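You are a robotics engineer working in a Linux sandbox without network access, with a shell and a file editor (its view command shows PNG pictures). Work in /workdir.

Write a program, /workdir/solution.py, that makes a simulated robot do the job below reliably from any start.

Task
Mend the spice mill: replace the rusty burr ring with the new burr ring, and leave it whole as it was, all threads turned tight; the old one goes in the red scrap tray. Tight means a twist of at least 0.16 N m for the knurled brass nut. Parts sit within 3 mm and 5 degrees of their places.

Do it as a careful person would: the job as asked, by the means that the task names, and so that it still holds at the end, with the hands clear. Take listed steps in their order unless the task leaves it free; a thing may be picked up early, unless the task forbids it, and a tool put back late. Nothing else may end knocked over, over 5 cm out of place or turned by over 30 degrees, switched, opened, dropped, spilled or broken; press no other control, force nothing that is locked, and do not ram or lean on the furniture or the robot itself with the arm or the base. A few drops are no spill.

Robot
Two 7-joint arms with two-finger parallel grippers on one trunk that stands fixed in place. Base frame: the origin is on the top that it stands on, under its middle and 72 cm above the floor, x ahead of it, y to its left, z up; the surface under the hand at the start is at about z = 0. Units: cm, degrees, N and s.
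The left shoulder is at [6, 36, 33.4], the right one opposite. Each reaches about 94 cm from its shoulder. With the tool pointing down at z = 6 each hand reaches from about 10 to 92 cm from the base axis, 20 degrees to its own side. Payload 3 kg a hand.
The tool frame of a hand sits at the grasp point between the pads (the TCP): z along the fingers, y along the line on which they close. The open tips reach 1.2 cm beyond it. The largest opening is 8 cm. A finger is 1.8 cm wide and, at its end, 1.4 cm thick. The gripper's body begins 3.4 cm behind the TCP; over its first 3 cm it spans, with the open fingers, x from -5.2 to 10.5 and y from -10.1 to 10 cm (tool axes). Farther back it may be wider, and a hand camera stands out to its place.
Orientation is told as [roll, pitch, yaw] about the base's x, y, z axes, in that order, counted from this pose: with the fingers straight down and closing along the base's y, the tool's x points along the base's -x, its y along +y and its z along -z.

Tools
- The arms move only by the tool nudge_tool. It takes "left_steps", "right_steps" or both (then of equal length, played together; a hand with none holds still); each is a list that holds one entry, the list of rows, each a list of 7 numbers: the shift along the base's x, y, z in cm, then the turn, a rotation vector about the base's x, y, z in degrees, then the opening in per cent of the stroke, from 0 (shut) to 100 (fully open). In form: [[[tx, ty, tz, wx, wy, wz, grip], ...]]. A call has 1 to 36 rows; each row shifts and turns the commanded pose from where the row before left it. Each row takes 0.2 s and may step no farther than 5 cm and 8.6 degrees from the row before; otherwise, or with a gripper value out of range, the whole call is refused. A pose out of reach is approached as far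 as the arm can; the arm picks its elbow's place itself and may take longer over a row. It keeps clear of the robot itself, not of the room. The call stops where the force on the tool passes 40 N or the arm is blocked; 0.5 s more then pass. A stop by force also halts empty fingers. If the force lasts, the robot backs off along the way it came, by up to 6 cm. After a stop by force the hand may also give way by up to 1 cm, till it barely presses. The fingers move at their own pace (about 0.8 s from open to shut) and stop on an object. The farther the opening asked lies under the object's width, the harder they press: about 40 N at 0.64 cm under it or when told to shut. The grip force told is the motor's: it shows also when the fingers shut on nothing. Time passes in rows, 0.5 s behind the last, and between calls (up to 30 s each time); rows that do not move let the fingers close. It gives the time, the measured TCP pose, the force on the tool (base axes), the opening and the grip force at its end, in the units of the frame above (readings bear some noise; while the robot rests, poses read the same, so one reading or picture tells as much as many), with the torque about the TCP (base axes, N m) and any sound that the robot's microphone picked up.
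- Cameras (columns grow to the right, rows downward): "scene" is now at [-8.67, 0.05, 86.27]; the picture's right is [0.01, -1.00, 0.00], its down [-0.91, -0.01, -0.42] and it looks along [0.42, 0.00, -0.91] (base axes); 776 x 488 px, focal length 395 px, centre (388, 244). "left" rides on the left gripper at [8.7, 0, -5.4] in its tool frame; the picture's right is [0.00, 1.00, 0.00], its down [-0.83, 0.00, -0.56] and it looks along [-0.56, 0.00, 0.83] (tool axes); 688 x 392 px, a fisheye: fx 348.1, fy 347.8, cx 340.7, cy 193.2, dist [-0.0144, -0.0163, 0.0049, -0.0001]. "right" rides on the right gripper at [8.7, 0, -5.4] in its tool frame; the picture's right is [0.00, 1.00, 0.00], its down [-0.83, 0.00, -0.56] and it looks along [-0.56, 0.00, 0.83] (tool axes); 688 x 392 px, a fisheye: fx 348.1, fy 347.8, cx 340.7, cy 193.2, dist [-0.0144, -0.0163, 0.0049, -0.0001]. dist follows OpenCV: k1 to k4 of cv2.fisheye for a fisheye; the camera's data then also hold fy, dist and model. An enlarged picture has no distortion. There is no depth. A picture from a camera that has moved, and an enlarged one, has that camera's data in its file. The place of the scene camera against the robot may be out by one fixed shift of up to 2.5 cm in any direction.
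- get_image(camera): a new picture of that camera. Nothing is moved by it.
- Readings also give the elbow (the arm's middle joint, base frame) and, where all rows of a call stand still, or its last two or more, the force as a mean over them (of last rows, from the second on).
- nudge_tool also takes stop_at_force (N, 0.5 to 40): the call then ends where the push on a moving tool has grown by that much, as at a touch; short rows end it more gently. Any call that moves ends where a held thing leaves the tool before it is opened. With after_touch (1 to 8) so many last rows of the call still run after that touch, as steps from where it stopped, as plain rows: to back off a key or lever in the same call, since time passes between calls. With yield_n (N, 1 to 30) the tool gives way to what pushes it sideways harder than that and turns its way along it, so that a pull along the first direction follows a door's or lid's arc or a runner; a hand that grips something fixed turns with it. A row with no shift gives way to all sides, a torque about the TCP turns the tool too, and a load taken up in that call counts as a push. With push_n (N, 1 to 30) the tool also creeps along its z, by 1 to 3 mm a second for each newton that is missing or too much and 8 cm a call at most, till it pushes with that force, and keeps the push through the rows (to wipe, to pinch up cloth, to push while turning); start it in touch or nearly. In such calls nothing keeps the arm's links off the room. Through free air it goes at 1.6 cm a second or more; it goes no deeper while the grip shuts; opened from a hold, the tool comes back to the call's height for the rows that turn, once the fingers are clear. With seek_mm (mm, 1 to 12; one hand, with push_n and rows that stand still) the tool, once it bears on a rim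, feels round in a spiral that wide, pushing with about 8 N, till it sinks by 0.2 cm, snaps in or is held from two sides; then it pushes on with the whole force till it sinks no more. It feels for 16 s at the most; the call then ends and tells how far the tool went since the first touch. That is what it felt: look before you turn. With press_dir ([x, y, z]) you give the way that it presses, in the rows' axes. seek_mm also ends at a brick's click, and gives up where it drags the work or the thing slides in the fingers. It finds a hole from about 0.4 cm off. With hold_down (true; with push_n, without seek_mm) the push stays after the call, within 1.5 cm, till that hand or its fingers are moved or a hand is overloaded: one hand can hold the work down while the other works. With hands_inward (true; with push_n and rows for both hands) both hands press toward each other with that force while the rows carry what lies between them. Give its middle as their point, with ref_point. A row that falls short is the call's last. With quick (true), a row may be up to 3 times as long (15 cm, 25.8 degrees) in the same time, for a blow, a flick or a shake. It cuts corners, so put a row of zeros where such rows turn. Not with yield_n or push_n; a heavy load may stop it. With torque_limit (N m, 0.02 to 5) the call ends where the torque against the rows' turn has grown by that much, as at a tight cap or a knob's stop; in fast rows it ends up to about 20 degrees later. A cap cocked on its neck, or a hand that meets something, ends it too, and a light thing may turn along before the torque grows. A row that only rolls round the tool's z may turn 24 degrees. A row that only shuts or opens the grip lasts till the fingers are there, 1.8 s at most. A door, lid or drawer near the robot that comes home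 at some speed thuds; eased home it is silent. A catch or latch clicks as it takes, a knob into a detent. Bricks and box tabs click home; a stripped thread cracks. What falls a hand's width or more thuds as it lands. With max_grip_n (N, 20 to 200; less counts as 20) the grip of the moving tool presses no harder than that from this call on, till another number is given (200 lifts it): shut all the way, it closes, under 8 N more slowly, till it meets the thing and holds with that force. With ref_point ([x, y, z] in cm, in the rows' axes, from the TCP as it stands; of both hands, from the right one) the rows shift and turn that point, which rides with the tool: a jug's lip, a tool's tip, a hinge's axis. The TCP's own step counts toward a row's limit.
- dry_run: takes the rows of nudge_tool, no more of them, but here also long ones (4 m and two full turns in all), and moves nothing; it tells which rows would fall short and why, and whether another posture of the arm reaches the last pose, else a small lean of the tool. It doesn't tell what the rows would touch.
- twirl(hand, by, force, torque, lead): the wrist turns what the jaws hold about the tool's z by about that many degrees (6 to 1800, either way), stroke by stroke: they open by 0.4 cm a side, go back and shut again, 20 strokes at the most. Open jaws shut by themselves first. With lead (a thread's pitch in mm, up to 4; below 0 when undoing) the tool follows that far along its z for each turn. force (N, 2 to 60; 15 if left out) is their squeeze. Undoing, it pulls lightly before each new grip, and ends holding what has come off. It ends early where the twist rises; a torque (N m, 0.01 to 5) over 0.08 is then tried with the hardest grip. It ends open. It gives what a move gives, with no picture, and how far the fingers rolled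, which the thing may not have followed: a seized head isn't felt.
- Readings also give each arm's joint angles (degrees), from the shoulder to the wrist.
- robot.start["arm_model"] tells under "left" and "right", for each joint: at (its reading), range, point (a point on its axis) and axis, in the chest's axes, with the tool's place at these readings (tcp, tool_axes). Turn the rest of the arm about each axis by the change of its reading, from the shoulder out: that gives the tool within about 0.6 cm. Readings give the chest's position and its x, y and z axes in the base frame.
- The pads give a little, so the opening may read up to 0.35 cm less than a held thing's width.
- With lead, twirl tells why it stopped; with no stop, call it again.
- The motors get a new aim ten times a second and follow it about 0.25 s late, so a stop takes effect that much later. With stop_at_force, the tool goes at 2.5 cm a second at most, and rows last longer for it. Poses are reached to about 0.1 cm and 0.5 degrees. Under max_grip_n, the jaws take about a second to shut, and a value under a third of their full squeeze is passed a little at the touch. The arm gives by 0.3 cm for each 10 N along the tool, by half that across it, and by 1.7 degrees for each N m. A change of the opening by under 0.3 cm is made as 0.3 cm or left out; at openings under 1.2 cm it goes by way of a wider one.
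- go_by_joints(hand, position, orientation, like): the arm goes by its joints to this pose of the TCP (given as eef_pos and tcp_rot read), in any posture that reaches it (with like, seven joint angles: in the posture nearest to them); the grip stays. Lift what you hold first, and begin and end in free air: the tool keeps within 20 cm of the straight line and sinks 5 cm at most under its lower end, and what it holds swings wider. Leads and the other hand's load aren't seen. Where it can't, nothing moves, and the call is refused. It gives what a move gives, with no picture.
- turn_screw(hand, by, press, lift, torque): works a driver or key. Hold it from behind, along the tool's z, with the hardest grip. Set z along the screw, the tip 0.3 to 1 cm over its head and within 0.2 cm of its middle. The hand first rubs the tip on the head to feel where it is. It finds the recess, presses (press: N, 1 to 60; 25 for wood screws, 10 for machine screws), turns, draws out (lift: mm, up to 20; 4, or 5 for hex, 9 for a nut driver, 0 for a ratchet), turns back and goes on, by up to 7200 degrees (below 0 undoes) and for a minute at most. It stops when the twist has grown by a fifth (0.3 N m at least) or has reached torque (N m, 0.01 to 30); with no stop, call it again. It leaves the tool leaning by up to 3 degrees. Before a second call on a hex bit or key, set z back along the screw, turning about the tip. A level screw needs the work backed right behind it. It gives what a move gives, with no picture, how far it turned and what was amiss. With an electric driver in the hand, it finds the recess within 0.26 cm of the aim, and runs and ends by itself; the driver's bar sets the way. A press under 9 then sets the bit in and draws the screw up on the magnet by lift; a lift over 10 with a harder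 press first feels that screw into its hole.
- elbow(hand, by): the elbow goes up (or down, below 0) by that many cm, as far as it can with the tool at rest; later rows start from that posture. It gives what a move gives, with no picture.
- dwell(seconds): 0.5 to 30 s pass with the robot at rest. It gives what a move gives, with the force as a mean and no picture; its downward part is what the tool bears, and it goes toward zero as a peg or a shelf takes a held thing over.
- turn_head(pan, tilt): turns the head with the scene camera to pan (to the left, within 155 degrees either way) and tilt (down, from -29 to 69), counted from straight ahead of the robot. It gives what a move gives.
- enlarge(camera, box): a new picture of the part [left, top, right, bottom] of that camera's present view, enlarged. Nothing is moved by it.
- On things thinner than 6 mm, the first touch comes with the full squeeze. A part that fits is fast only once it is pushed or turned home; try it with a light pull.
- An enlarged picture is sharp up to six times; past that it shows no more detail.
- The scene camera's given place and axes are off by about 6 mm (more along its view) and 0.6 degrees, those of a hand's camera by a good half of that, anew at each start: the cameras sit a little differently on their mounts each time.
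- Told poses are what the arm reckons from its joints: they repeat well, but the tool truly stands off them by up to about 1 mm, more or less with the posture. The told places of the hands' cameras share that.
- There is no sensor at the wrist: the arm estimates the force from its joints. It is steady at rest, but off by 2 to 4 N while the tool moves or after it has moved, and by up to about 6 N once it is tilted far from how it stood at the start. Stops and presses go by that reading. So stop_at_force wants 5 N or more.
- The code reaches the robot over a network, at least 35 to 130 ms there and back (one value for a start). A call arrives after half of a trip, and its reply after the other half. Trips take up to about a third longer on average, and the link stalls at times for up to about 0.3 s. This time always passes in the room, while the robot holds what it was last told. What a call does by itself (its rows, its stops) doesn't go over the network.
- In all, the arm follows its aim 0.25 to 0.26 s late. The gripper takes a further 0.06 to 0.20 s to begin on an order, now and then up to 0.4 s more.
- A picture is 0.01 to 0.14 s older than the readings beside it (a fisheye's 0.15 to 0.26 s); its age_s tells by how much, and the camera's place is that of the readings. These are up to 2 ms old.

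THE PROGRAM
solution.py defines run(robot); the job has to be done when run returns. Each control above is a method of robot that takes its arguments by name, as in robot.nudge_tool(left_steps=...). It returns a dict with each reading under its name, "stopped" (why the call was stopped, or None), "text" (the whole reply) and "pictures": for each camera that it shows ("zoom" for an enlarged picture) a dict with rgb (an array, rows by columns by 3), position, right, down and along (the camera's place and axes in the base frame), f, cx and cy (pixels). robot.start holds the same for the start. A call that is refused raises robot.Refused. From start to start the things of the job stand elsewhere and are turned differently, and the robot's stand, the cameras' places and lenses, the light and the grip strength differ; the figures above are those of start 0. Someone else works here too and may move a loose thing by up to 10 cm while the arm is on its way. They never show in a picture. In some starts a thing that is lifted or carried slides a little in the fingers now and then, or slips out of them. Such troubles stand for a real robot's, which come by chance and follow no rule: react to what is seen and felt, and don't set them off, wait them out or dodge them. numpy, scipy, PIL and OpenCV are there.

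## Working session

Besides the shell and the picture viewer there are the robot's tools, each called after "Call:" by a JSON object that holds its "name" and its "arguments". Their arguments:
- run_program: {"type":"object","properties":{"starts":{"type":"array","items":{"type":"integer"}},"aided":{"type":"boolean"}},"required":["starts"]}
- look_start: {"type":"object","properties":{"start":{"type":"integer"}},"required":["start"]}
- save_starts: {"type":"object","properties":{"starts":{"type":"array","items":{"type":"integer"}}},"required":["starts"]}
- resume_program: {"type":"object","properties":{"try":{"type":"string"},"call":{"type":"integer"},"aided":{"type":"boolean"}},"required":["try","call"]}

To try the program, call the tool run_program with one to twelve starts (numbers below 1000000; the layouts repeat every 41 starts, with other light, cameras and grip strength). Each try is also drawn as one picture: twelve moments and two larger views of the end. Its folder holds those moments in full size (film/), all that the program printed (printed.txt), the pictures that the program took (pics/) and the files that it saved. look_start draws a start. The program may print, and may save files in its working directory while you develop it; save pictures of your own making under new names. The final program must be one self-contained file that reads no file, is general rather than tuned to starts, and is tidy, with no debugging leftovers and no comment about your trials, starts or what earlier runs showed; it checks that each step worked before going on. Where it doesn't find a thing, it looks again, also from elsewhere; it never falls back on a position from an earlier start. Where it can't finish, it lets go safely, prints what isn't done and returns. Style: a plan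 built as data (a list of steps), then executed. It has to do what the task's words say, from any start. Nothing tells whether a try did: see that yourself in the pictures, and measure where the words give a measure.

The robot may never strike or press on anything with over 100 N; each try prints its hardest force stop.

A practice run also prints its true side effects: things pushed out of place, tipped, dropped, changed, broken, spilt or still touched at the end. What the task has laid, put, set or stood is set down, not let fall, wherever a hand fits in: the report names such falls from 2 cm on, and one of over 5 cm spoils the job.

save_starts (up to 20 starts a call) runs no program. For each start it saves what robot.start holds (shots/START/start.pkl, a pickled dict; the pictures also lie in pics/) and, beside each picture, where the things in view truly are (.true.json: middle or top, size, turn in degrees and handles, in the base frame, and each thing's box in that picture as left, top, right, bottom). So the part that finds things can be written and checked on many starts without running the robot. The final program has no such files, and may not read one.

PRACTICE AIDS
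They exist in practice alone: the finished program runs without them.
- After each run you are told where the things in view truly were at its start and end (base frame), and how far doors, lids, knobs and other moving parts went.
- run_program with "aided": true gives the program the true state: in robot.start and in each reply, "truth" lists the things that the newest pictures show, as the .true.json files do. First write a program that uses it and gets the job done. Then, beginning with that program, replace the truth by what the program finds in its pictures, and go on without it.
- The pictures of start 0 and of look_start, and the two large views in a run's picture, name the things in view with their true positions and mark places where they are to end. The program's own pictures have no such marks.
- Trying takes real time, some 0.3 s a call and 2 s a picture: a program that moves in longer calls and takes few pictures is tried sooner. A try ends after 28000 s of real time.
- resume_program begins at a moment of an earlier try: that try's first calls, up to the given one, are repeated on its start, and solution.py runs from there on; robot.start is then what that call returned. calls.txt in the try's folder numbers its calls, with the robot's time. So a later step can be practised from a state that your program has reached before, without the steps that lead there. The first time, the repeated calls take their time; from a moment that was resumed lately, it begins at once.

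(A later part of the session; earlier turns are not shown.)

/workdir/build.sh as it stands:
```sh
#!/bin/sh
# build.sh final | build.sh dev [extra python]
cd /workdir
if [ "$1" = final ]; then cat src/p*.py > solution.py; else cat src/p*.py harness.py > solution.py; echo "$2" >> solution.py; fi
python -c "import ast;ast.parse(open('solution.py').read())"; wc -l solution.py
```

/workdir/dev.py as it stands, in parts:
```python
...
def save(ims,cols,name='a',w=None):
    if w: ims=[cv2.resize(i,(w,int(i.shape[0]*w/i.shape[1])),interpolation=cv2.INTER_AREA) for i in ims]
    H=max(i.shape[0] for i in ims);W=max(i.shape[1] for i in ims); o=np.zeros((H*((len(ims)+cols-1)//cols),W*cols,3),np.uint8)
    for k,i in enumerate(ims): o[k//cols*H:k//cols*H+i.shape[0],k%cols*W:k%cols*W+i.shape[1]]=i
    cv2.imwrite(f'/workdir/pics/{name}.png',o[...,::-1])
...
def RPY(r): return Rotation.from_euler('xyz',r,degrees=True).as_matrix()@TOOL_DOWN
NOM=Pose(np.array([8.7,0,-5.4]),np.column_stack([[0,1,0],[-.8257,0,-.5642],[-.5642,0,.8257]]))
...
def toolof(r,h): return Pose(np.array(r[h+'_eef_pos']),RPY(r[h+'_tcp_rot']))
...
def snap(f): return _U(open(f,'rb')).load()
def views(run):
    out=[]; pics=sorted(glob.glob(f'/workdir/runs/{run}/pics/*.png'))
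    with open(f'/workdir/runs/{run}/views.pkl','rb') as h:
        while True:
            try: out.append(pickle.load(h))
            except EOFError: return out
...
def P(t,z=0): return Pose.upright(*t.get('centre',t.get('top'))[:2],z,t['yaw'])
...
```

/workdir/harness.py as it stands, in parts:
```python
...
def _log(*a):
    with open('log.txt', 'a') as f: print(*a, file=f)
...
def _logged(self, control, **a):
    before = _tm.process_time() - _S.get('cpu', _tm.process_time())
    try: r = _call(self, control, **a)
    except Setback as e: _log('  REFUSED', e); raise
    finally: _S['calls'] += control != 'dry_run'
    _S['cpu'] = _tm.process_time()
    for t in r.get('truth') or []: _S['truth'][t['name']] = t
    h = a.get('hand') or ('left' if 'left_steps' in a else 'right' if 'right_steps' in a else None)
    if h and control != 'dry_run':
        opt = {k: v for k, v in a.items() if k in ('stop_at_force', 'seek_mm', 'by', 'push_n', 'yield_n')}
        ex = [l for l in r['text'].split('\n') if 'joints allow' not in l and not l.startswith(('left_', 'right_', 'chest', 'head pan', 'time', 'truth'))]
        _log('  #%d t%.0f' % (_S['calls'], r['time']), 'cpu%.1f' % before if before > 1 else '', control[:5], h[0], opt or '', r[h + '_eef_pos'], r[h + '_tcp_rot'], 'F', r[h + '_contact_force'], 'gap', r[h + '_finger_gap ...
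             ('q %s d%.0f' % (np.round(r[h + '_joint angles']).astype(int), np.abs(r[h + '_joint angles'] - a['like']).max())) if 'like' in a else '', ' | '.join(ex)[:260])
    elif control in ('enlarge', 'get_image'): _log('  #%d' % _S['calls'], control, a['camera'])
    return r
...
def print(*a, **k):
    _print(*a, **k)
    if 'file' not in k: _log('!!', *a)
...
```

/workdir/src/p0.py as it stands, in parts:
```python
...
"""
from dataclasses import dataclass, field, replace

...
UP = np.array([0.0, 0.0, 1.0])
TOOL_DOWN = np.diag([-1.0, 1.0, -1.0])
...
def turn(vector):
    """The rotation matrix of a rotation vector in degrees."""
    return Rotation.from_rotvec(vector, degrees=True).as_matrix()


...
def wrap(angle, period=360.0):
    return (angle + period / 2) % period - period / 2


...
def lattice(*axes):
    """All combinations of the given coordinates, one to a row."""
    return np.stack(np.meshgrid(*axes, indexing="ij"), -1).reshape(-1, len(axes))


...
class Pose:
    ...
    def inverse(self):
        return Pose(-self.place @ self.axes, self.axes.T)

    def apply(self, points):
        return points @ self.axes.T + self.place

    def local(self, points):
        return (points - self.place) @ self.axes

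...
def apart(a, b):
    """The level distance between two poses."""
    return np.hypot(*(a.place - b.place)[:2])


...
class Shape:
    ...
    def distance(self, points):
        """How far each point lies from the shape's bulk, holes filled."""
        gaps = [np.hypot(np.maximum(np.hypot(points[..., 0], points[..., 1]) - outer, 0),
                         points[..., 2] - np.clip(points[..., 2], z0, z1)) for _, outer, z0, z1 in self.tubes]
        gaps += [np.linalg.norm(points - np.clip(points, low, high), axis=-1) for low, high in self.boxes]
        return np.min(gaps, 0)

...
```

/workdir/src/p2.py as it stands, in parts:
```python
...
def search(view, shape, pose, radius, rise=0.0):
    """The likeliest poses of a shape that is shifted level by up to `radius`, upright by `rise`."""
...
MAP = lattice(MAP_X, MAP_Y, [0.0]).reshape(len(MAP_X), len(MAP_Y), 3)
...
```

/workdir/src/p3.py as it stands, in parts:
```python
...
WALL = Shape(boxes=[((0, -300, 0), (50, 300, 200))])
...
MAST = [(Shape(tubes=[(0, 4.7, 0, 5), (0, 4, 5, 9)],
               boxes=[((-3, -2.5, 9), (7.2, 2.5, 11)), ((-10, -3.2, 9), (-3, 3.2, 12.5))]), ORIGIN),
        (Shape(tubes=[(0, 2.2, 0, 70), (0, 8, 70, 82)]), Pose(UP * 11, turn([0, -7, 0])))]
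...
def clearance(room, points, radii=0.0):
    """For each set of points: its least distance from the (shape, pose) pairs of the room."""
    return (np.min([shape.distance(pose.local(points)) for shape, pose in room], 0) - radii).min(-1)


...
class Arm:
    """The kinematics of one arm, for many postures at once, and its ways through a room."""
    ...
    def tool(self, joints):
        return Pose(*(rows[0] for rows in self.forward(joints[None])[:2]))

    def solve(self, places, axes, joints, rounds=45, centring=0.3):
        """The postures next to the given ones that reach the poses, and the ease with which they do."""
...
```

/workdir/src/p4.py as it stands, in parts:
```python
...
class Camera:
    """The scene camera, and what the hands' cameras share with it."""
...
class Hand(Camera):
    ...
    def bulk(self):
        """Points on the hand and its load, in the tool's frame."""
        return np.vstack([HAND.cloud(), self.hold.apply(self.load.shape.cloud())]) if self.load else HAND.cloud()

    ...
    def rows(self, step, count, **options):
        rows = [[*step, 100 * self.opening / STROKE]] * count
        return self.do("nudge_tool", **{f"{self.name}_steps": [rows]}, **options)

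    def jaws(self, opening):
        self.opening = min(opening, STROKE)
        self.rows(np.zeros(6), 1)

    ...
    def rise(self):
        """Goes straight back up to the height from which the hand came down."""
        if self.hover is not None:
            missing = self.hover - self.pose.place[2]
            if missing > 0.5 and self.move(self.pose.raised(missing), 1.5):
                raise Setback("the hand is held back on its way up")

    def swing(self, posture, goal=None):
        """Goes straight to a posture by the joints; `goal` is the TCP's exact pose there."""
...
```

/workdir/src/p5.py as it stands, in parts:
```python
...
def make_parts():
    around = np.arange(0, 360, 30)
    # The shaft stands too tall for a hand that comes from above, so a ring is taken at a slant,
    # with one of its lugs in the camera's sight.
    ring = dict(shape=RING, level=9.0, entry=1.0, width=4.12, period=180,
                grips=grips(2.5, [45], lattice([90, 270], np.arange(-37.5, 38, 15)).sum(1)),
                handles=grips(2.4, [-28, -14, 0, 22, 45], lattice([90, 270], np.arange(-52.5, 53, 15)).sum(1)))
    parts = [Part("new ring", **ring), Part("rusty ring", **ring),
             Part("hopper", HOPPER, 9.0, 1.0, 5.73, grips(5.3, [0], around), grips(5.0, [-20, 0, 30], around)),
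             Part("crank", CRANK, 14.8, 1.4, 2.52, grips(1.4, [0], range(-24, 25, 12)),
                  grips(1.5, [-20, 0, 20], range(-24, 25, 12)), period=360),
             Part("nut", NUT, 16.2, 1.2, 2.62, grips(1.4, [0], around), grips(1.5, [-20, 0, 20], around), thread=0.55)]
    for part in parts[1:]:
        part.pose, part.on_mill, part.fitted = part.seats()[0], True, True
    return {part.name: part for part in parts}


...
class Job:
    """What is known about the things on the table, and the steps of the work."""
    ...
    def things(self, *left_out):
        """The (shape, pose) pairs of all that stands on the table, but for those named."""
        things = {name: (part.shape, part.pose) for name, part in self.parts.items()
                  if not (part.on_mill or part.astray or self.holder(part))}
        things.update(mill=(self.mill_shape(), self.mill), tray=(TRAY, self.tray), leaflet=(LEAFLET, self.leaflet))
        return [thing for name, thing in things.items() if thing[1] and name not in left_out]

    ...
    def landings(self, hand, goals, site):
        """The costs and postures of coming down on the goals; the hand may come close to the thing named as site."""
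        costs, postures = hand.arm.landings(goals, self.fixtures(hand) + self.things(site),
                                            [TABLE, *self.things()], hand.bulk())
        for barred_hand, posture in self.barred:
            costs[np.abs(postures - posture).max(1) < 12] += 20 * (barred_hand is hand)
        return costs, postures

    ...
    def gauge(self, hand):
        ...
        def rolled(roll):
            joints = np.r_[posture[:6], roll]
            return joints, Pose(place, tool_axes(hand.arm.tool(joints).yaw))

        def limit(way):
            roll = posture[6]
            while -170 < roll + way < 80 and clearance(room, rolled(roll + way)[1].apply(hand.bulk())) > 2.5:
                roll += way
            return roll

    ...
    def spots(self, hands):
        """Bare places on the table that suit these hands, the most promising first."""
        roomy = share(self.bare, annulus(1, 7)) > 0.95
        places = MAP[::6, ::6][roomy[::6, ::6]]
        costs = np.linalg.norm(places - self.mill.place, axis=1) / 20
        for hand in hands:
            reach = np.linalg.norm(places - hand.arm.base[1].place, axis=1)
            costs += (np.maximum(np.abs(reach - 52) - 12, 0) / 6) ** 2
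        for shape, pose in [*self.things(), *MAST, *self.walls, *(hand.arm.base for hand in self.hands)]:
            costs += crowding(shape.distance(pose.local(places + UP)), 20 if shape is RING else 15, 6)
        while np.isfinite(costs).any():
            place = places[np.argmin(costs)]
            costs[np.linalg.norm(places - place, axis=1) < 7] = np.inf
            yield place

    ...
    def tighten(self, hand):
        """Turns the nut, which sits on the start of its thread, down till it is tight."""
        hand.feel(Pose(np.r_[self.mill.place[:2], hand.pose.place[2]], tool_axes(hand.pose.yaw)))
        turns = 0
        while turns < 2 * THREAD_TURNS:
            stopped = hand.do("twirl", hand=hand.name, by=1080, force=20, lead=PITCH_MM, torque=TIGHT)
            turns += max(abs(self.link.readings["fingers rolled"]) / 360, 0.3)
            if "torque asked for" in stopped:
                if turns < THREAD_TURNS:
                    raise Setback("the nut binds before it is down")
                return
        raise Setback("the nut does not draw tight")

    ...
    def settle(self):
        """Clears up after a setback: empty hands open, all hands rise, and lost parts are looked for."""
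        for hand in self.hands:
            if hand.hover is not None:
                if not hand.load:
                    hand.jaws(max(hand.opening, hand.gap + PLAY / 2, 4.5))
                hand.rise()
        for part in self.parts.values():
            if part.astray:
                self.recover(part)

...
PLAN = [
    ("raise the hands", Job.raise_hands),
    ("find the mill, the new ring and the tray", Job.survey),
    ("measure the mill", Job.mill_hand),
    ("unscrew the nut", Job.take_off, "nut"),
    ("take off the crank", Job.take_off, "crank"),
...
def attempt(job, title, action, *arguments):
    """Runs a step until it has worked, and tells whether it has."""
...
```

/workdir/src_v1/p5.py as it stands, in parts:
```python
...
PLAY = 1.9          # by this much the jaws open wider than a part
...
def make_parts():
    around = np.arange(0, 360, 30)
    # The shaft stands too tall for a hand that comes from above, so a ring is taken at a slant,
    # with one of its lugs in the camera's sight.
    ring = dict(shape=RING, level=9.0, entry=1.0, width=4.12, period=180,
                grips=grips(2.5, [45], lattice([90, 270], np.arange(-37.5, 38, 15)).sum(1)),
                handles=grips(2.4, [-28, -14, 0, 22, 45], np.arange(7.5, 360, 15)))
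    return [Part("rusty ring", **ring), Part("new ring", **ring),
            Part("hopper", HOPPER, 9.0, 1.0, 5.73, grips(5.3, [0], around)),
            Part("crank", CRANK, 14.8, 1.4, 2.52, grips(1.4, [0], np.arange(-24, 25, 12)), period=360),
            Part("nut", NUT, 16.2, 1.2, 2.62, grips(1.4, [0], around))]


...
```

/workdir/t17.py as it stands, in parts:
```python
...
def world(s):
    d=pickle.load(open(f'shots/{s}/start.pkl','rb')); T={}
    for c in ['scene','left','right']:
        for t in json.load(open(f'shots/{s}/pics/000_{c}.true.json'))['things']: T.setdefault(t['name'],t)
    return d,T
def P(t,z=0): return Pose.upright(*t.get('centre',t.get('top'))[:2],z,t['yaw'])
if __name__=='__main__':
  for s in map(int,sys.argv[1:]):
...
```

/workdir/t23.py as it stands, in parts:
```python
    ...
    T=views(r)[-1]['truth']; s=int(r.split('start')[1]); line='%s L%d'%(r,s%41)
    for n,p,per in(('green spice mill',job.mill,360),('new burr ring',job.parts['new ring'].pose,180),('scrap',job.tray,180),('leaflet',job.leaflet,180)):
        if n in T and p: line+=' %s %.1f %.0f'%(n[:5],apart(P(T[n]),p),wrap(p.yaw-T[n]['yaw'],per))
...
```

```bash
cd /workdir && python - <<'EOF'
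def sub(f,a,b):
    s=open(f).read(); assert s.count(a)==1,(f,a,s.count(a)); open(f,'w').write(s.replace(a,b))
p5='src/p5.py'
sub(p5,"lattice([90, 270], np.arange(-52.5, 53, 15)).sum(1))","np.arange(7.5, 360, 15))")
sub(p5,"while -170 < roll + way < 80 and clearance(room, rolled(roll + way)[1].apply(hand.bulk())) > 2.5:","while (abs(roll + way - middle) < max(125, abs(roll - middle))\n                   and clearance(room, rolled(roll + way)[1].apply(hand.bulk())) > 2.5):")
sub(p5,"            roll = posture[6]\n","            roll, middle = posture[6], (hand.arm.low[6] + hand.arm.high[6]) / 2\n")
sub(p5,'''            if hand.hover is not None:
                if not hand.load:
                    hand.jaws(max(hand.opening, hand.gap + PLAY / 2, 4.5))
                hand.rise()
''','''            if not hand.load and hand.opening == 0 and hand.gap > 0.5:
                hand.jaws(hand.gap + PLAY)
            hand.rise()
''')
sub(p5,'''abs(self.link.readings["fingers rolled"])''','''abs(float(re.search(r"rolled: (\\S+)", self.link.readings["text"])[1]))''')
sub('src/p0.py','from dataclasses','import re\nfrom dataclasses')
s=open('harness.py').read()
s=s.replace("    _S['cpu'] = _tm.process_time()\n","    _S['cpu'] = _tm.process_time()\n    if control == 'twirl' and not _S.get('keys'): _S['keys'] = 1; _log('keys', [k for k in r if not k.startswith(('left', 'right'))])\n")
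open('harness.py','w').write(s)
EOF
cat > mock.py <<'EOF'
exec(open('dev.py').read())
import traceback
class R:
    class Refused(Exception): pass
    def __init__(s,d):
        s.start=d; s.r={k:v for k,v in d.items()}; s.A={h:Arm(d,h) for h in('left','right')}; s.width=0; s.n=0; s.log=[]
    def put(s,h,q):
        T=s.A[h].tool(q); s.r[h+'_joint angles']=q; s.r[h+'_eef_pos']=T.place; s.r[h+'_tcp_rot']=Rotation.from_matrix(T.axes@TOOL_DOWN).as_euler('xyz',degrees=True); s.r['stopped']=None; return s.r
    def go_by_joints(s,hand,position,orientation,like):
        s.n+=1; q,e=s.A[hand].solve(np.array([position]),RPY(orientation)[None],np.array([like],float),10,0); return s.put(hand,q[0])
    def nudge_tool(s,left_steps=None,right_steps=None,**k):
        h='left' if left_steps else 'right'; rows=np.array((left_steps or right_steps)[0]); T=toolof(s.r,h)
        assert np.linalg.norm(rows[0,:3])<5 and np.linalg.norm(rows[0,3:6])<8.6
        q,e=s.A[h].solve((T.place+rows[:,:3].sum(0))[None],(turn(rows[:,3:6].sum(0))@T.axes)[None],np.array([s.r[h+'_joint angles']],float),15,0)
        if not e[0]: s.log.append('SHORT')
        s.r[h+'_finger_gap']=max(rows[-1,6]*.08,s.width if rows[-1,6]==0 else 0); return s.put(h,q[0])
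    def twirl(s,by,**k): return dict(s.r,stopped='come off torque asked for',text='rolled: 2200')
Camera.picture=lambda s:None; Camera.close_up=lambda s,*a:None
locate=lambda v,sh,p,*a,**k:(1.,p); fit=lambda v,sh,p,*a,**k:(p,NOM); match=lambda *a:1.
_pick=Job.pick
def pick(s,hand,part,choices,*a,**k):
    s.link.robot.width=part.width; _pick(s,hand,part,choices,*a,**k); g=hand.hold.inverse(); s.link.robot.log.append('%s:%s%s'%(hand.name[0],part.name[:3],('%d'%np.degrees(np.arcsin(g.axes[2,0]))) if 'ring' in part.name else ''))
Job.pick=pick; Job.check_tray=lambda *a:None
_sd=Job.set_down
def sd(s,hand,t): s.link.robot.log.append('(%d,%d)'%tuple(t.place[:2])); _sd(s,hand,t)
Job.set_down=sd
_ap=Job.approach
def ap(s,hand,goals,site,onward=0):
    b=_ap(s,hand,goals,site,onward); c=s.landings(hand,[goals[b]],site)[0][0]
    if c>3: s.link.robot.log.append('[%s %.0f]'%(site[:4],c))
    return b
Job.approach=ap
def survey_of(L):
    for f in sorted(glob.glob('runs/0[2-9]*_start*/step1.pkl'),reverse=True):
        if int(f.split('start')[1].split('/')[0])%41==L:
            for g in (f,f.replace('step1','step2')):
                try: j=snap(g)[0]
                except Exception: continue
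                if j.mill and j.tray: return j,views(f.split('/')[1])[-1]['truth']
def make(s):
    d=pickle.load(open(f'shots/{s}/start.pkl','rb')); j,T=survey_of(s); r=R(d); job=Job(r)
    job.walls=[(WALL,p) for _,p in j.walls]; job.bare=j.bare; job.leaflet=j.leaflet
    job.mill,job.tray=P(T['green spice mill']),P(T['scrap']); job.parts['new ring'].pose=P(T['new burr ring'])
    for h in job.hands: h.swing(h.home)
    return job,r
def trial(s,edit=None):
    t0=time.time(); job,r=make(s)
    if edit: edit(job)
    ok=all(attempt(job,*st) for st in PLAN[2:])
    print(s,'OK' if ok else 'FAIL',' '.join(r.log),'swings',r.n,'%.0fs'%(time.time()-t0),flush=True)
if __name__=='__main__':
    for s in map(int,sys.argv[1:]):
        try: trial(s)
        except Exception: print(s,traceback.format_exc()[-700:])
EOF
cat > mock2.sh <<'EOF'
#!/bin/bash
# mock2.sh layouts...
export OMP_NUM_THREADS=1; A=(); B=(); i=0
for s in "$@"; do if ((i++%2)); then B+=($s); else A+=($s); fi; done
python mock.py ${A[@]} > /tmp/mA.txt 2>&1 & python mock.py ${B[@]} > /tmp/mB.txt 2>&1; wait; cat /tmp/mA.txt /tmp/mB.txt | uniq -c | sed 's/^ *1 //'
EOF
chmod +x mock2.sh; ./mock2.sh 0 1 2 3 4 5 6 7 8 9 10 11
```

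```text
0 OK r:nut (34,1) r:cra (40,19) r:hop (19,1) r:rus45 (38,-31) r:new45 r:hop r:cra r:nut swings 41 10s
      3 Trying another posture: the arm has no clear way
unscrew the nut: the left hand cannot get at the table
      5 Trying another posture: the arm has no clear way
take off the crank: the left hand cannot get at the table
      3 Trying another posture: the arm has no clear way
take off the crank: the left hand cannot get at the table
      3 Trying another posture: the arm has no clear way
take off the crank: the left hand cannot get at the table
      3 Trying another posture: the arm has no clear way
take off the crank: the left hand cannot get at the table
2 OK l:nut (-29,-2) l:cra [tabl 3] (19,1) l:hop (34,-11) l:rus45 (42,-38) l:new45 l:hop [cran 3] l:cra l:nut swings 59 193s
4 OK l:nut (19,-5) l:cra (10,-14) l:hop (34,-5) l:rus44 (16,4) r:rus45 (48,-48) l:new45 l:hop l:cra l:nut swings 52 18s
6 OK l:nut (10,-14) l:cra (40,-17) l:hop (28,-23) l:rus45 (52,-31) l:new0 (37,-26) l:new44 l:hop l:cra l:nut swings 43 15s
8 OK l:nut (31,4) l:cra (43,13) l:hop (58,16) l:rus45 (34,-42) [new  3] l:new-27 (46,28) l:new44 l:hop l:cra l:nut swings 41 12s
10 OK l:nut (31,4) l:cra (46,10) l:hop (43,25) l:rus45 (19,1) r:rus45 (27,-53) l:new-13 (61,19) l:new45 l:hop l:cra l:nut swings 51 24s
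1 OK r:nut (34,-2) r:cra (43,-14) r:hop (34,25) r:rus44 (14,-12) r:new-28 (58,-11) r:new45 r:hop r:cra r:nut swings 39 12s
3 OK l:nut (13,-14) l:cra (22,-26) l:hop (52,-14) l:rus45 (16,1) r:rus22 (57,-42) l:new45 l:hop l:cra l:nut swings 47 16s
5 OK r:nut (37,4) r:cra (40,-11) r:hop (37,19) r:rus44 (21,-12) [new  3] r:new-27 (55,-14) r:new45 r:hop r:cra r:nut swings 42 19s
Trying another posture: the arm has no clear way
7 OK l:nut (46,-17) l:cra (34,-23) l:hop (19,1) l:rus45 (44,-40) l:new45 l:hop l:cra l:nut swings 37 20s
9 OK r:nut (34,10) r:cra (46,-14) r:hop (61,-17) r:rus45 (17,-7) r:new44 r:hop r:cra r:nut swings 48 11s
11 OK r:nut (40,-14) r:cra (34,-2) r:hop (55,-14) r:rus45 (12,-16) r:new45 r:hop r:cra r:nut swings 39 8s
```

```bash
cd /workdir && python - <<'EOF'
def sub(f,a,b):
    s=open(f).read(); assert s.count(a)==1,(f,a,s.count(a)); open(f,'w').write(s.replace(a,b))
sub('src/p5.py',"costs = np.linalg.norm(places - self.mill.place, axis=1) / 20\n","costs = np.linalg.norm(places - self.mill.place, axis=1) / 20 + np.maximum(12 - places[:, 0], 0) / 3\n")
EOF
./build.sh dev "STOP=3"
```

```text
1633 solution.py
```

Call:
{"name": "run_program", "arguments": {"starts": [107,109,110,112,118,94,95,96,97,98,99,100], "aided": true}}

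```text
start 107: the program ran to its end; ended at 39 s after 36 calls; force stops 0; side effects: none; picture: runs/021_start107/film.png
truly, at the start (base frame, cm): green spice mill middle [21.7, -27.4, 8.6], turned -38.0 degrees; new burr ring middle [31.4, -19.1, 1.1], turned 39.0 degrees; brass hopper middle [21.7, -27.4, 11.7], turned -38.0 degrees; steel crank middle [24.7, -29.7, 16.7], turned -38.0 degrees; knurled brass nut middle [21.7, -27.4, 17.1], turned -38.0 degrees; rusty burr ring middle [21.7, -27.4, 10.1], turned -38.0 degrees; scrap top [57.3, -31.1, 0.4], turned 154.0 degrees; leaflet middle [43.5, 4.6, 13.3], turned -26.0 degrees; red scrap tray middle [57.3, -31.1, 1.3], turned 154.0 degrees
truly, at the end (base frame, cm): green spice mill middle [21.7, -27.4, 8.6], turned -38.0 degrees; new burr ring middle [31.4, -19.1, 1.1], turned 39.0 degrees; brass hopper middle [21.7, -27.4, 11.7], turned -38.0 degrees; steel crank middle [24.7, -29.7, 16.7], turned -38.0 degrees; knurled brass nut middle [21.7, -27.4, 17.1], turned -38.0 degrees; rusty burr ring middle [21.7, -27.4, 10.1], turned -38.0 degrees; scrap top [57.3, -31.1, 0.4], turned 154.0 degrees; leaflet middle [43.5, 4.6, 13.3], turned -26.0 degrees; red scrap tray middle [57.3, -31.1, 1.3], turned 154.0 degrees

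start 109: the program ran to its end; ended at 41 s after 36 calls; force stops 0; side effects: none; picture: runs/021_start109/film.png
truly, at the start (base frame, cm): green spice mill middle [23.2, -21.8, 8.6], turned -135.0 degrees; new burr ring middle [37.0, -17.4, 1.1], turned 43.0 degrees; brass hopper middle [23.2, -21.8, 11.7], turned -135.0 degrees; steel crank middle [20.6, -24.5, 16.7], turned -135.0 degrees; knurled brass nut middle [23.2, -21.8, 17.1], turned -135.0 degrees; rusty burr ring middle [23.2, -21.8, 10.1], turned -135.0 degrees; scrap top [28.9, -42.0, 0.4], turned -64.0 degrees; leaflet middle [55.9, -19.3, 13.3], turned -90.0 degrees; red scrap tray middle [28.9, -42.0, 1.3], turned -64.0 degrees
truly, at the end (base frame, cm): green spice mill middle [23.2, -21.8, 8.6], turned -135.0 degrees; new burr ring middle [37.0, -17.4, 1.1], turned 43.0 degrees; brass hopper middle [23.2, -21.8, 11.7], turned -135.0 degrees; steel crank middle [20.6, -24.5, 16.7], turned -135.0 degrees; knurled brass nut middle [23.2, -21.8, 17.1], turned -135.0 degrees; rusty burr ring middle [23.2, -21.8, 10.1], turned -135.0 degrees; scrap top [28.9, -42.0, 0.4], turned -64.0 degrees; red scrap tray middle [28.9, -42.0, 1.3], turned -64.0 degrees; leaflet middle [55.9, -19.3, 13.3], turned -90.0 degrees

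start 110: the program ran to its end; ended at 42 s after 36 calls; force stops 0; side effects: none; picture: runs/021_start110/film.png
truly, at the start (base frame, cm): green spice mill middle [24.9, -25.8, 8.6], turned -37.0 degrees; new burr ring middle [39.8, -29.8, 1.1], turned 174.0 degrees; brass hopper middle [24.9, -25.8, 11.7], turned -37.0 degrees; steel crank middle [27.8, -28.0, 16.7], turned -37.0 degrees; knurled brass nut middle [24.9, -25.8, 17.1], turned -37.0 degrees; rusty burr ring middle [24.9, -25.8, 10.1], turned -37.0 degrees; scrap top [52.5, -40.1, 0.4], turned -33.0 degrees; leaflet middle [55.0, -5.0, 13.3], turned -39.0 degrees; red scrap tray middle [52.5, -40.1, 1.3], turned -33.0 degrees
truly, at the end (base frame, cm): green spice mill middle [24.9, -25.8, 8.6], turned -37.0 degrees; new burr ring middle [39.8, -29.8, 1.1], turned 174.0 degrees; brass hopper middle [24.9, -25.8, 11.7], turned -37.0 degrees; steel crank middle [27.8, -28.0, 16.7], turned -37.0 degrees; knurled brass nut middle [24.9, -25.8, 17.1], turned -37.0 degrees; rusty burr ring middle [24.9, -25.8, 10.1], turned -37.0 degrees; scrap top [52.5, -40.1, 0.4], turned -33.0 degrees; red scrap tray middle [52.5, -40.1, 1.3], turned -33.0 degrees; leaflet middle [55.0, -5.0, 13.3], turned -39.0 degrees

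start 112: the program ran to its end; ended at 41 s after 36 calls; force stops 0; side effects: none; picture: runs/021_start112/film.png
truly, at the start (base frame, cm): green spice mill middle [21.8, -23.8, 8.6], turned 2.0 degrees; new burr ring middle [40.8, -12.9, 1.1], turned 98.0 degrees; brass hopper middle [21.8, -23.8, 11.7], turned 2.0 degrees; steel crank middle [25.5, -23.7, 16.7], turned 2.0 degrees; knurled brass nut middle [21.8, -23.8, 17.1], turned 2.0 degrees; rusty burr ring middle [21.8, -23.8, 10.1], turned 2.0 degrees; scrap top [61.2, -42.7, 0.4], turned -78.0 degrees; leaflet middle [52.5, 4.6, 13.3], turned -52.0 degrees; red scrap tray middle [61.2, -42.7, 1.3], turned -78.0 degrees
truly, at the end (base frame, cm): green spice mill middle [21.8, -23.8, 8.6], turned 2.0 degrees; new burr ring middle [40.8, -12.9, 1.1], turned 98.0 degrees; brass hopper middle [21.8, -23.8, 11.7], turned 2.0 degrees; steel crank middle [25.5, -23.7, 16.7], turned 2.0 degrees; knurled brass nut middle [21.8, -23.8, 17.1], turned 2.0 degrees; rusty burr ring middle [21.8, -23.8, 10.1], turned 2.0 degrees; scrap top [61.2, -42.7, 0.4], turned -78.0 degrees; leaflet middle [52.5, 4.6, 13.3], turned -52.0 degrees

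start 118: the program ran to its end; ended at 39 s after 35 calls; force stops 0; side effects: none; picture: runs/021_start118/film.png
truly, at the start (base frame, cm): green spice mill middle [22.1, -21.7, 8.6], turned -1.0 degrees; new burr ring middle [41.3, -24.7, 1.1], turned 70.0 degrees; brass hopper middle [22.1, -21.7, 11.7], turned -1.0 degrees; steel crank middle [25.8, -21.8, 16.7], turned -1.0 degrees; knurled brass nut middle [22.1, -21.7, 17.1], turned -1.0 degrees; rusty burr ring middle [22.1, -21.7, 10.1], turned -1.0 degrees; scrap top [43.5, -48.6, 0.4], turned -65.0 degrees; red scrap tray middle [43.5, -48.6, 1.3], turned -65.0 degrees; leaflet middle [40.5, 1.3, 13.3], turned -41.0 degrees
truly, at the end (base frame, cm): green spice mill middle [22.1, -21.7, 8.6], turned -1.0 degrees; new burr ring middle [41.3, -24.7, 1.1], turned 70.0 degrees; brass hopper middle [22.1, -21.7, 11.7], turned -1.0 degrees; steel crank middle [25.8, -21.8, 16.7], turned -1.0 degrees; knurled brass nut middle [22.1, -21.7, 17.1], turned -1.0 degrees; rusty burr ring middle [22.1, -21.7, 10.1], turned -1.0 degrees; scrap top [43.5, -48.6, 0.4], turned -65.0 degrees; leaflet middle [40.5, 1.3, 13.3], turned -41.0 degrees; red scrap tray middle [43.5, -48.6, 1.3], turned -65.0 degrees

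start 94: the program ran to its end; ended at 45 s after 35 calls; force stops 0; side effects: none; picture: runs/021_start94/film.png
truly, at the start (base frame, cm): green spice mill middle [35.0, -12.6, 8.6], turned -49.0 degrees; new burr ring middle [51.7, -27.2, 1.1], turned -22.0 degrees; brass hopper middle [35.0, -12.6, 11.7], turned -49.0 degrees; steel crank middle [37.5, -15.4, 16.7], turned -49.0 degrees; knurled brass nut middle [35.0, -12.6, 17.1], turned -49.0 degrees; rusty burr ring middle [35.0, -12.6, 10.1], turned -49.0 degrees; scrap top [45.6, -47.9, 0.4], turned -10.0 degrees; red scrap tray middle [45.6, -47.9, 1.3], turned -10.0 degrees; leaflet middle [51.8, 5.3, 13.3], turned -30.0 degrees
truly, at the end (base frame, cm): green spice mill middle [35.0, -12.6, 8.6], turned -49.0 degrees; new burr ring middle [51.7, -27.2, 1.1], turned -22.0 degrees; brass hopper middle [35.0, -12.6, 11.7], turned -49.0 degrees; steel crank middle [37.5, -15.4, 16.7], turned -49.0 degrees; knurled brass nut middle [35.0, -12.6, 17.1], turned -49.0 degrees; rusty burr ring middle [35.0, -12.6, 10.1], turned -49.0 degrees; scrap top [45.6, -47.9, 0.4], turned -10.0 degrees; leaflet middle [51.8, 5.3, 13.3], turned -30.0 degrees; red scrap tray middle [45.6, -47.9, 1.3], turned -10.0 degrees

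start 95: the program ran to its end; ended at 46 s after 36 calls; force stops 0; side effects: none; picture: runs/021_start95/film.png
truly, at the start (base frame, cm): green spice mill middle [22.0, -14.7, 8.6], turned -92.0 degrees; new burr ring middle [27.8, -28.4, 1.1], turned 142.0 degrees; brass hopper middle [22.0, -14.7, 11.7], turned -92.0 degrees; steel crank middle [21.9, -18.5, 16.7], turned -92.0 degrees; knurled brass nut middle [22.0, -14.7, 17.1], turned -92.0 degrees; rusty burr ring middle [22.0, -14.7, 10.1], turned -92.0 degrees; scrap top [43.8, -18.0, 0.4], turned 137.0 degrees; leaflet middle [55.6, 3.5, 13.3], turned -47.0 degrees; red scrap tray middle [43.8, -18.0, 1.3], turned 137.0 degrees
truly, at the end (base frame, cm): green spice mill middle [22.0, -14.7, 8.6], turned -92.0 degrees; new burr ring middle [27.8, -28.4, 1.1], turned 142.0 degrees; brass hopper middle [22.0, -14.7, 11.7], turned -92.0 degrees; steel crank middle [21.9, -18.5, 16.7], turned -92.0 degrees; knurled brass nut middle [22.0, -14.7, 17.1], turned -92.0 degrees; rusty burr ring middle [22.0, -14.7, 10.1], turned -92.0 degrees; scrap top [43.8, -18.0, 0.4], turned 137.0 degrees; red scrap tray middle [43.8, -18.0, 1.3], turned 137.0 degrees; leaflet middle [55.6, 3.5, 13.3], turned -47.0 degrees

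start 96: the program ran to its end; ended at 47 s after 35 calls; force stops 0; side effects: none; picture: runs/021_start96/film.png
truly, at the start (base frame, cm): green spice mill middle [32.4, 11.7, 8.6], turned -91.0 degrees; new burr ring middle [6.2, 19.1, 1.1], turned -4.0 degrees; brass hopper middle [32.4, 11.7, 11.7], turned -91.0 degrees; steel crank middle [32.3, 8.0, 16.7], turned -91.0 degrees; knurled brass nut middle [32.4, 11.7, 17.1], turned -91.0 degrees; rusty burr ring middle [32.4, 11.7, 10.1], turned -91.0 degrees; scrap top [12.3, -12.6, 0.4], turned -67.0 degrees; leaflet middle [53.0, 1.7, 13.3], turned -132.0 degrees
truly, at the end (base frame, cm): green spice mill middle [32.4, 11.7, 8.6], turned -91.0 degrees; new burr ring middle [6.2, 19.1, 1.1], turned -4.0 degrees; brass hopper middle [32.4, 11.7, 11.7], turned -91.0 degrees; steel crank middle [32.3, 8.0, 16.7], turned -91.0 degrees; knurled brass nut middle [32.4, 11.7, 17.1], turned -91.0 degrees; rusty burr ring middle [32.4, 11.7, 10.1], turned -91.0 degrees; scrap top [12.3, -12.6, 0.4], turned -67.0 degrees; leaflet middle [53.0, 1.7, 13.3], turned -132.0 degrees; red scrap tray middle [12.3, -12.6, 1.3], turned -67.0 degrees

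start 97: the program ran to its end; ended at 44 s after 36 calls; force stops 0; side effects: none; picture: runs/021_start97/film.png
truly, at the start (base frame, cm): green spice mill middle [28.2, -2.7, 8.6], turned -61.0 degrees; new burr ring middle [17.8, -27.2, 1.1], turned 179.0 degrees; brass hopper middle [28.2, -2.7, 11.7], turned -61.0 degrees; steel crank middle [30.0, -6.0, 16.7], turned -61.0 degrees; knurled brass nut middle [28.2, -2.7, 17.1], turned -61.0 degrees; rusty burr ring middle [28.2, -2.7, 10.1], turned -61.0 degrees; scrap top [39.1, -27.7, 0.4], turned 120.0 degrees; leaflet middle [51.9, 2.0, 13.3], turned -41.0 degrees; red scrap tray middle [39.1, -27.7, 1.3], turned 120.0 degrees
truly, at the end (base frame, cm): green spice mill middle [28.2, -2.7, 8.6], turned -61.0 degrees; new burr ring middle [17.8, -27.2, 1.1], turned 179.0 degrees; brass hopper middle [28.2, -2.7, 11.7], turned -61.0 degrees; steel crank middle [30.0, -6.0, 16.7], turned -61.0 degrees; knurled brass nut middle [28.2, -2.7, 17.1], turned -61.0 degrees; rusty burr ring middle [28.2, -2.7, 10.1], turned -61.0 degrees; scrap top [39.1, -27.7, 0.4], turned 120.0 degrees; leaflet middle [51.9, 2.0, 13.3], turned -41.0 degrees; red scrap tray middle [39.1, -27.7, 1.3], turned 120.0 degrees

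start 98: the program ran to its end; ended at 46 s after 36 calls; force stops 0; side effects: none; picture: runs/021_start98/film.png
truly, at the start (base frame, cm): green spice mill middle [31.5, -20.8, 8.6], turned 2.0 degrees; new burr ring middle [30.7, -37.4, 1.1], turned 49.0 degrees; brass hopper middle [31.5, -20.8, 11.7], turned 2.0 degrees; steel crank middle [35.2, -20.6, 16.7], turned 2.0 degrees; knurled brass nut middle [31.5, -20.8, 17.1], turned 2.0 degrees; rusty burr ring middle [31.5, -20.8, 10.1], turned 2.0 degrees; scrap top [45.0, -47.3, 0.4], turned -57.0 degrees; leaflet middle [48.7, -6.9, 13.3], turned -41.0 degrees; red scrap tray middle [45.0, -47.3, 1.3], turned -57.0 degrees
truly, at the end (base frame, cm): green spice mill middle [31.5, -20.8, 8.6], turned 2.0 degrees; new burr ring middle [30.7, -37.4, 1.1], turned 49.0 degrees; brass hopper middle [31.5, -20.8, 11.7], turned 2.0 degrees; steel crank middle [35.2, -20.6, 16.7], turned 2.0 degrees; knurled brass nut middle [31.5, -20.8, 17.1], turned 2.0 degrees; rusty burr ring middle [31.5, -20.8, 10.1], turned 2.0 degrees; scrap top [45.0, -47.3, 0.4], turned -57.0 degrees; leaflet middle [48.7, -6.9, 13.3], turned -41.0 degrees; red scrap tray middle [45.0, -47.3, 1.3], turned -57.0 degrees

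start 99: the program ran to its end; ended at 47 s after 37 calls; force stops 0; side effects: none; picture: runs/021_start99/film.png
truly, at the start (base frame, cm): green spice mill middle [25.7, -11.5, 8.6], turned -73.0 degrees; new burr ring middle [36.3, -45.7, 1.1], turned -51.0 degrees; brass hopper middle [25.7, -11.5, 11.7], turned -73.0 degrees; steel crank middle [26.8, -15.1, 16.7], turned -73.0 degrees; knurled brass nut middle [25.7, -11.5, 17.1], turned -73.0 degrees; rusty burr ring middle [25.7, -11.5, 10.1], turned -73.0 degrees; scrap top [56.5, -41.5, 0.4], turned -70.0 degrees; leaflet middle [53.4, -0.8, 13.3], turned -41.0 degrees
truly, at the end (base frame, cm): green spice mill middle [25.7, -11.5, 8.6], turned -73.0 degrees; new burr ring middle [36.3, -45.7, 1.1], turned -51.0 degrees; brass hopper middle [25.7, -11.5, 11.7], turned -73.0 degrees; steel crank middle [26.8, -15.1, 16.7], turned -73.0 degrees; knurled brass nut middle [25.7, -11.5, 17.1], turned -73.0 degrees; rusty burr ring middle [25.7, -11.5, 10.1], turned -73.0 degrees; scrap top [56.5, -41.5, 0.4], turned -70.0 degrees; leaflet middle [53.4, -0.8, 13.3], turned -41.0 degrees

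start 100: the program ran to its end; ended at 49 s after 36 calls; force stops 0; side effects: none; picture: runs/021_start100/film.png
truly, at the start (base frame, cm): green spice mill middle [35.6, -10.3, 8.6], turned -72.0 degrees; new burr ring middle [15.3, -10.7, 1.1], turned 131.0 degrees; brass hopper middle [35.6, -10.3, 11.7], turned -72.0 degrees; steel crank middle [36.7, -13.9, 16.7], turned -72.0 degrees; knurled brass nut middle [35.6, -10.3, 17.1], turned -72.0 degrees; rusty burr ring middle [35.6, -10.3, 10.1], turned -72.0 degrees; scrap top [48.2, -39.7, 0.4], turned -8.0 degrees; leaflet middle [51.3, 3.8, 13.3], turned -43.0 degrees; red scrap tray middle [48.2, -39.7, 1.3], turned -8.0 degrees
truly, at the end (base frame, cm): green spice mill middle [35.6, -10.3, 8.6], turned -72.0 degrees; new burr ring middle [15.3, -10.7, 1.1], turned 131.0 degrees; brass hopper middle [35.6, -10.3, 11.7], turned -72.0 degrees; steel crank middle [36.7, -13.9, 16.7], turned -72.0 degrees; knurled brass nut middle [35.6, -10.3, 17.1], turned -72.0 degrees; rusty burr ring middle [35.6, -10.3, 10.1], turned -72.0 degrees; scrap top [48.2, -39.7, 0.4], turned -8.0 degrees; leaflet middle [51.3, 3.8, 13.3], turned -43.0 degrees; red scrap tray middle [48.2, -39.7, 1.3], turned -8.0 degrees
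```

```bash
cd /workdir; cat runs/021_*/printed.txt | sort | uniq -c; cat > t23.py <<'EOF'
exec(open('dev.py').read())
import re
ims=[]
for r in sys.argv[1:]:
    r=r.split('/')[-1]
    try: job=snap(f'runs/{r}/step3.pkl')[0]
    except Exception as e: print(r,'none',e); continue
    T=views(r)[-1]['truth']; s=int(r.split('start')[1]); line='%s L%d %s'%(r[9:],s%41,job.worker.name[0])
    for n,p,per in(('green spice mill',job.mill,360),('new burr ring',job.parts['new ring'].pose,180),('scrap',job.tray,180),('leaflet',job.leaflet,180)):
        if n in T and p: line+=' %s %.2f %.1f'%(n[:5],apart(P(T[n]),p),wrap(p.yaw-T[n]['yaw'],per))
        else: line+=' %s ?'%n[:5]
    L=open(f'runs/{r}/log.txt').read().split('== 3')[0]; g=L.split('> gauge')[-1]
    print(line,'rolls',[int(x) for x in re.findall(r'(-?\d+)\] d',g)][-4:],'match',' '.join(re.findall(r'match (\S+)',g)),'q',' '.join(re.findall(r' q (0\S+)',L)[:3]))
    im=np.dstack([job.bare*90]*3).astype(np.uint8)
    for sh,p in [*job.things(),*MAST,*[h.arm.base for h in job.hands]]: im[...,0][sh.distance(p.local(MAP+UP*.5))<.3]=255
    for sh,p in job.walls: im[...,2][sh.distance(p.local(MAP+UP*.5))<.3]=160
    im=np.ascontiguousarray(im[::-1,::-1]); cv2.putText(im,str(s%41),(5,25),0,.9,(255,255,0),2); ims.append(im)
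save(ims,4,w=330)
EOF
python t23.py runs/021_*; ./mock2.sh 2 12 13 14 15 16 17 18 25 27 28 30 36
```

```text
100 L18 l green 0.06 0.5 new b 0.54 -14.4 scrap 0.36 -2.0 leafl 1.22 1.0 rolls [76, -4, -84, -164] match 0.72 0.73 0.75 0.67 q 0.69 0.77 0.68
107 L25 l green 0.08 0.1 new b 0.36 -0.3 scrap 0.45 -4.0 leafl 1.62 -1.0 rolls [-65, -72, -79, -85] match 0.76 0.75 0.75 0.70 q 0.62 0.72 0.65
109 L27 l green 0.03 0.7 new b 0.66 -0.1 scrap 0.60 -1.0 leafl 2.11 -3.0 rolls [-117, -87, -58, -28] match 0.80 0.75 0.73 0.73 q 0.66 0.68 0.65
110 L28 l green 0.06 -0.4 new b 0.34 -0.4 scrap 0.10 3.0 leafl 0.71 0.0 rolls [-29, -62, -94, -128] match 0.76 0.75 0.72 0.66 q 0.63 0.65 0.59
112 L30 l green 0.06 -0.6 new b 0.39 0.7 scrap 4.53 -2.0 leafl 0.40 -2.0 rolls [-44, -66, -90, -112] match 0.75 0.77 0.78 0.70 q 0.60 0.64 0.61
118 L36 l green 0.05 -0.2 new b 0.13 -0.3 scrap 2.50 0.0 leafl 1.56 2.0 rolls [-114, -88, -62, -35] match 0.70 0.75 0.75 0.71 q 0.60 0.72 0.65
94 L12 l green 0.04 -0.4 new b 0.25 -0.3 scrap 1.52 0.0 leafl 1.88 -3.0 rolls [72, -9, -88, -168] match 0.70 0.71 0.75 0.70 q 0.68 0.71 0.68
95 L13 l green 0.10 0.2 new b 0.25 0.1 scrap 0.94 -2.0 leafl 1.03 -1.0 rolls [71, -9, -89, -169] match 0.71 0.69 0.77 0.65 q 0.72 0.73 0.69
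96 L14 r green 0.03 -0.2 new b 0.19 -0.2 scrap 0.32 -3.0 leafl 0.58 0.0 rolls [72, -7, -86, -167] match 0.61 0.69 0.73 0.72 q 0.67 0.74 0.57
97 L15 l green 0.08 0.4 new b 0.25 -0.4 scrap 1.12 0.0 leafl 0.60 -1.0 rolls [79, -1, -81, -161] match 0.71 0.74 0.77 0.68 q 0.71 0.77 0.66
98 L16 l green 0.05 0.6 new b 0.60 0.3 scrap 0.54 -3.0 leafl 0.81 2.0 rolls [70, -8, -89, -168] match 0.75 0.71 0.78 0.71 q 0.72 0.78 0.71
99 L17 l green 0.04 0.0 new b 0.27 -0.1 scrap 3.04 0.0 leafl 1.79 2.0 rolls [-166, -86, -6, 74] match 0.71 0.74 0.69 0.71 q 0.67 0.19 0.70
2 OK l:nut (34,-11) l:cra [tabl 3] (40,-20) l:hop (28,-5) l:rus45 (42,-38) [new  3] l:new45 l:hop [cran 3] l:cra l:nut swings 38 9s
13 OK l:nut (34,-2) l:cra (19,1) l:hop (34,-11) l:rus44 (43,-18) l:new45 l:hop l:cra l:nut swings 43 9s
15 OK l:nut (22,-14) l:cra (13,-14) l:hop (37,-14) l:rus44 (39,-27) l:new44 l:hop l:cra l:nut swings 42 10s
17 OK l:nut (40,-20) l:cra (13,-14) l:hop (34,-26) l:rus45 (49,-17) r:rus-27 (56,-41) r:new-28 (13,7) l:new45 l:hop l:cra l:nut swings 57 24s
25 OK l:nut (13,-11) [mill 5] l:cra (43,-20) l:hop (22,-8) l:rus45 (57,-31) [new  3] l:new45 l:hop l:cra [mill 5] l:nut swings 45 9s
28 OK l:nut (19,-8) l:cra (13,-14) l:hop (31,-11) l:rus45 (13,1) r:rus45 (52,-40) l:new45 l:hop l:cra l:nut swings 53 17s
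36 OK l:nut (10,-11) l:cra (34,-29) l:hop (52,19) l:rus45 (52,-26) r:rus45 (43,-48) l:new21 (40,-20) [new  3] l:new44 l:hop l:cra l:nut swings 63 29s
12 OK l:nut (16,-11) l:cra (25,-5) l:hop (31,-26) l:rus45 (16,1) r:rus22 (45,-47) l:new44 l:hop l:cra l:nut swings 52 15s
14 OK r:nut (16,7) r:cra (25,28) r:hop (40,22) r:rus45 (12,-12) r:new45 (13,16) r:new45 r:hop r:cra r:nut swings 48 16s
16 OK l:nut (16,-11) l:cra (43,25) l:hop (16,1) l:rus45 (34,28) r:rus22 (45,-47) r:new45 (25,22) l:new45 l:hop l:cra l:nut swings 59 30s
18 OK l:nut (22,1) l:cra (25,-26) l:hop (43,-20) l:rus45 (48,-39) l:new45 l:hop l:cra l:nut swings 40 9s
27 OK l:nut (22,-2) l:cra (34,4) l:hop (43,16) l:rus44 (28,-42) l:new0 (61,16) l:new45 l:hop l:cra l:nut swings 38 11s
30 OK l:nut (19,-5) [mill 3] l:cra (31,-8) l:hop (37,-23) l:rus45 (16,4) r:rus44 (61,-42) [new  3] l:new44 l:hop l:cra [mill 3] l:nut swings 51 16s
```

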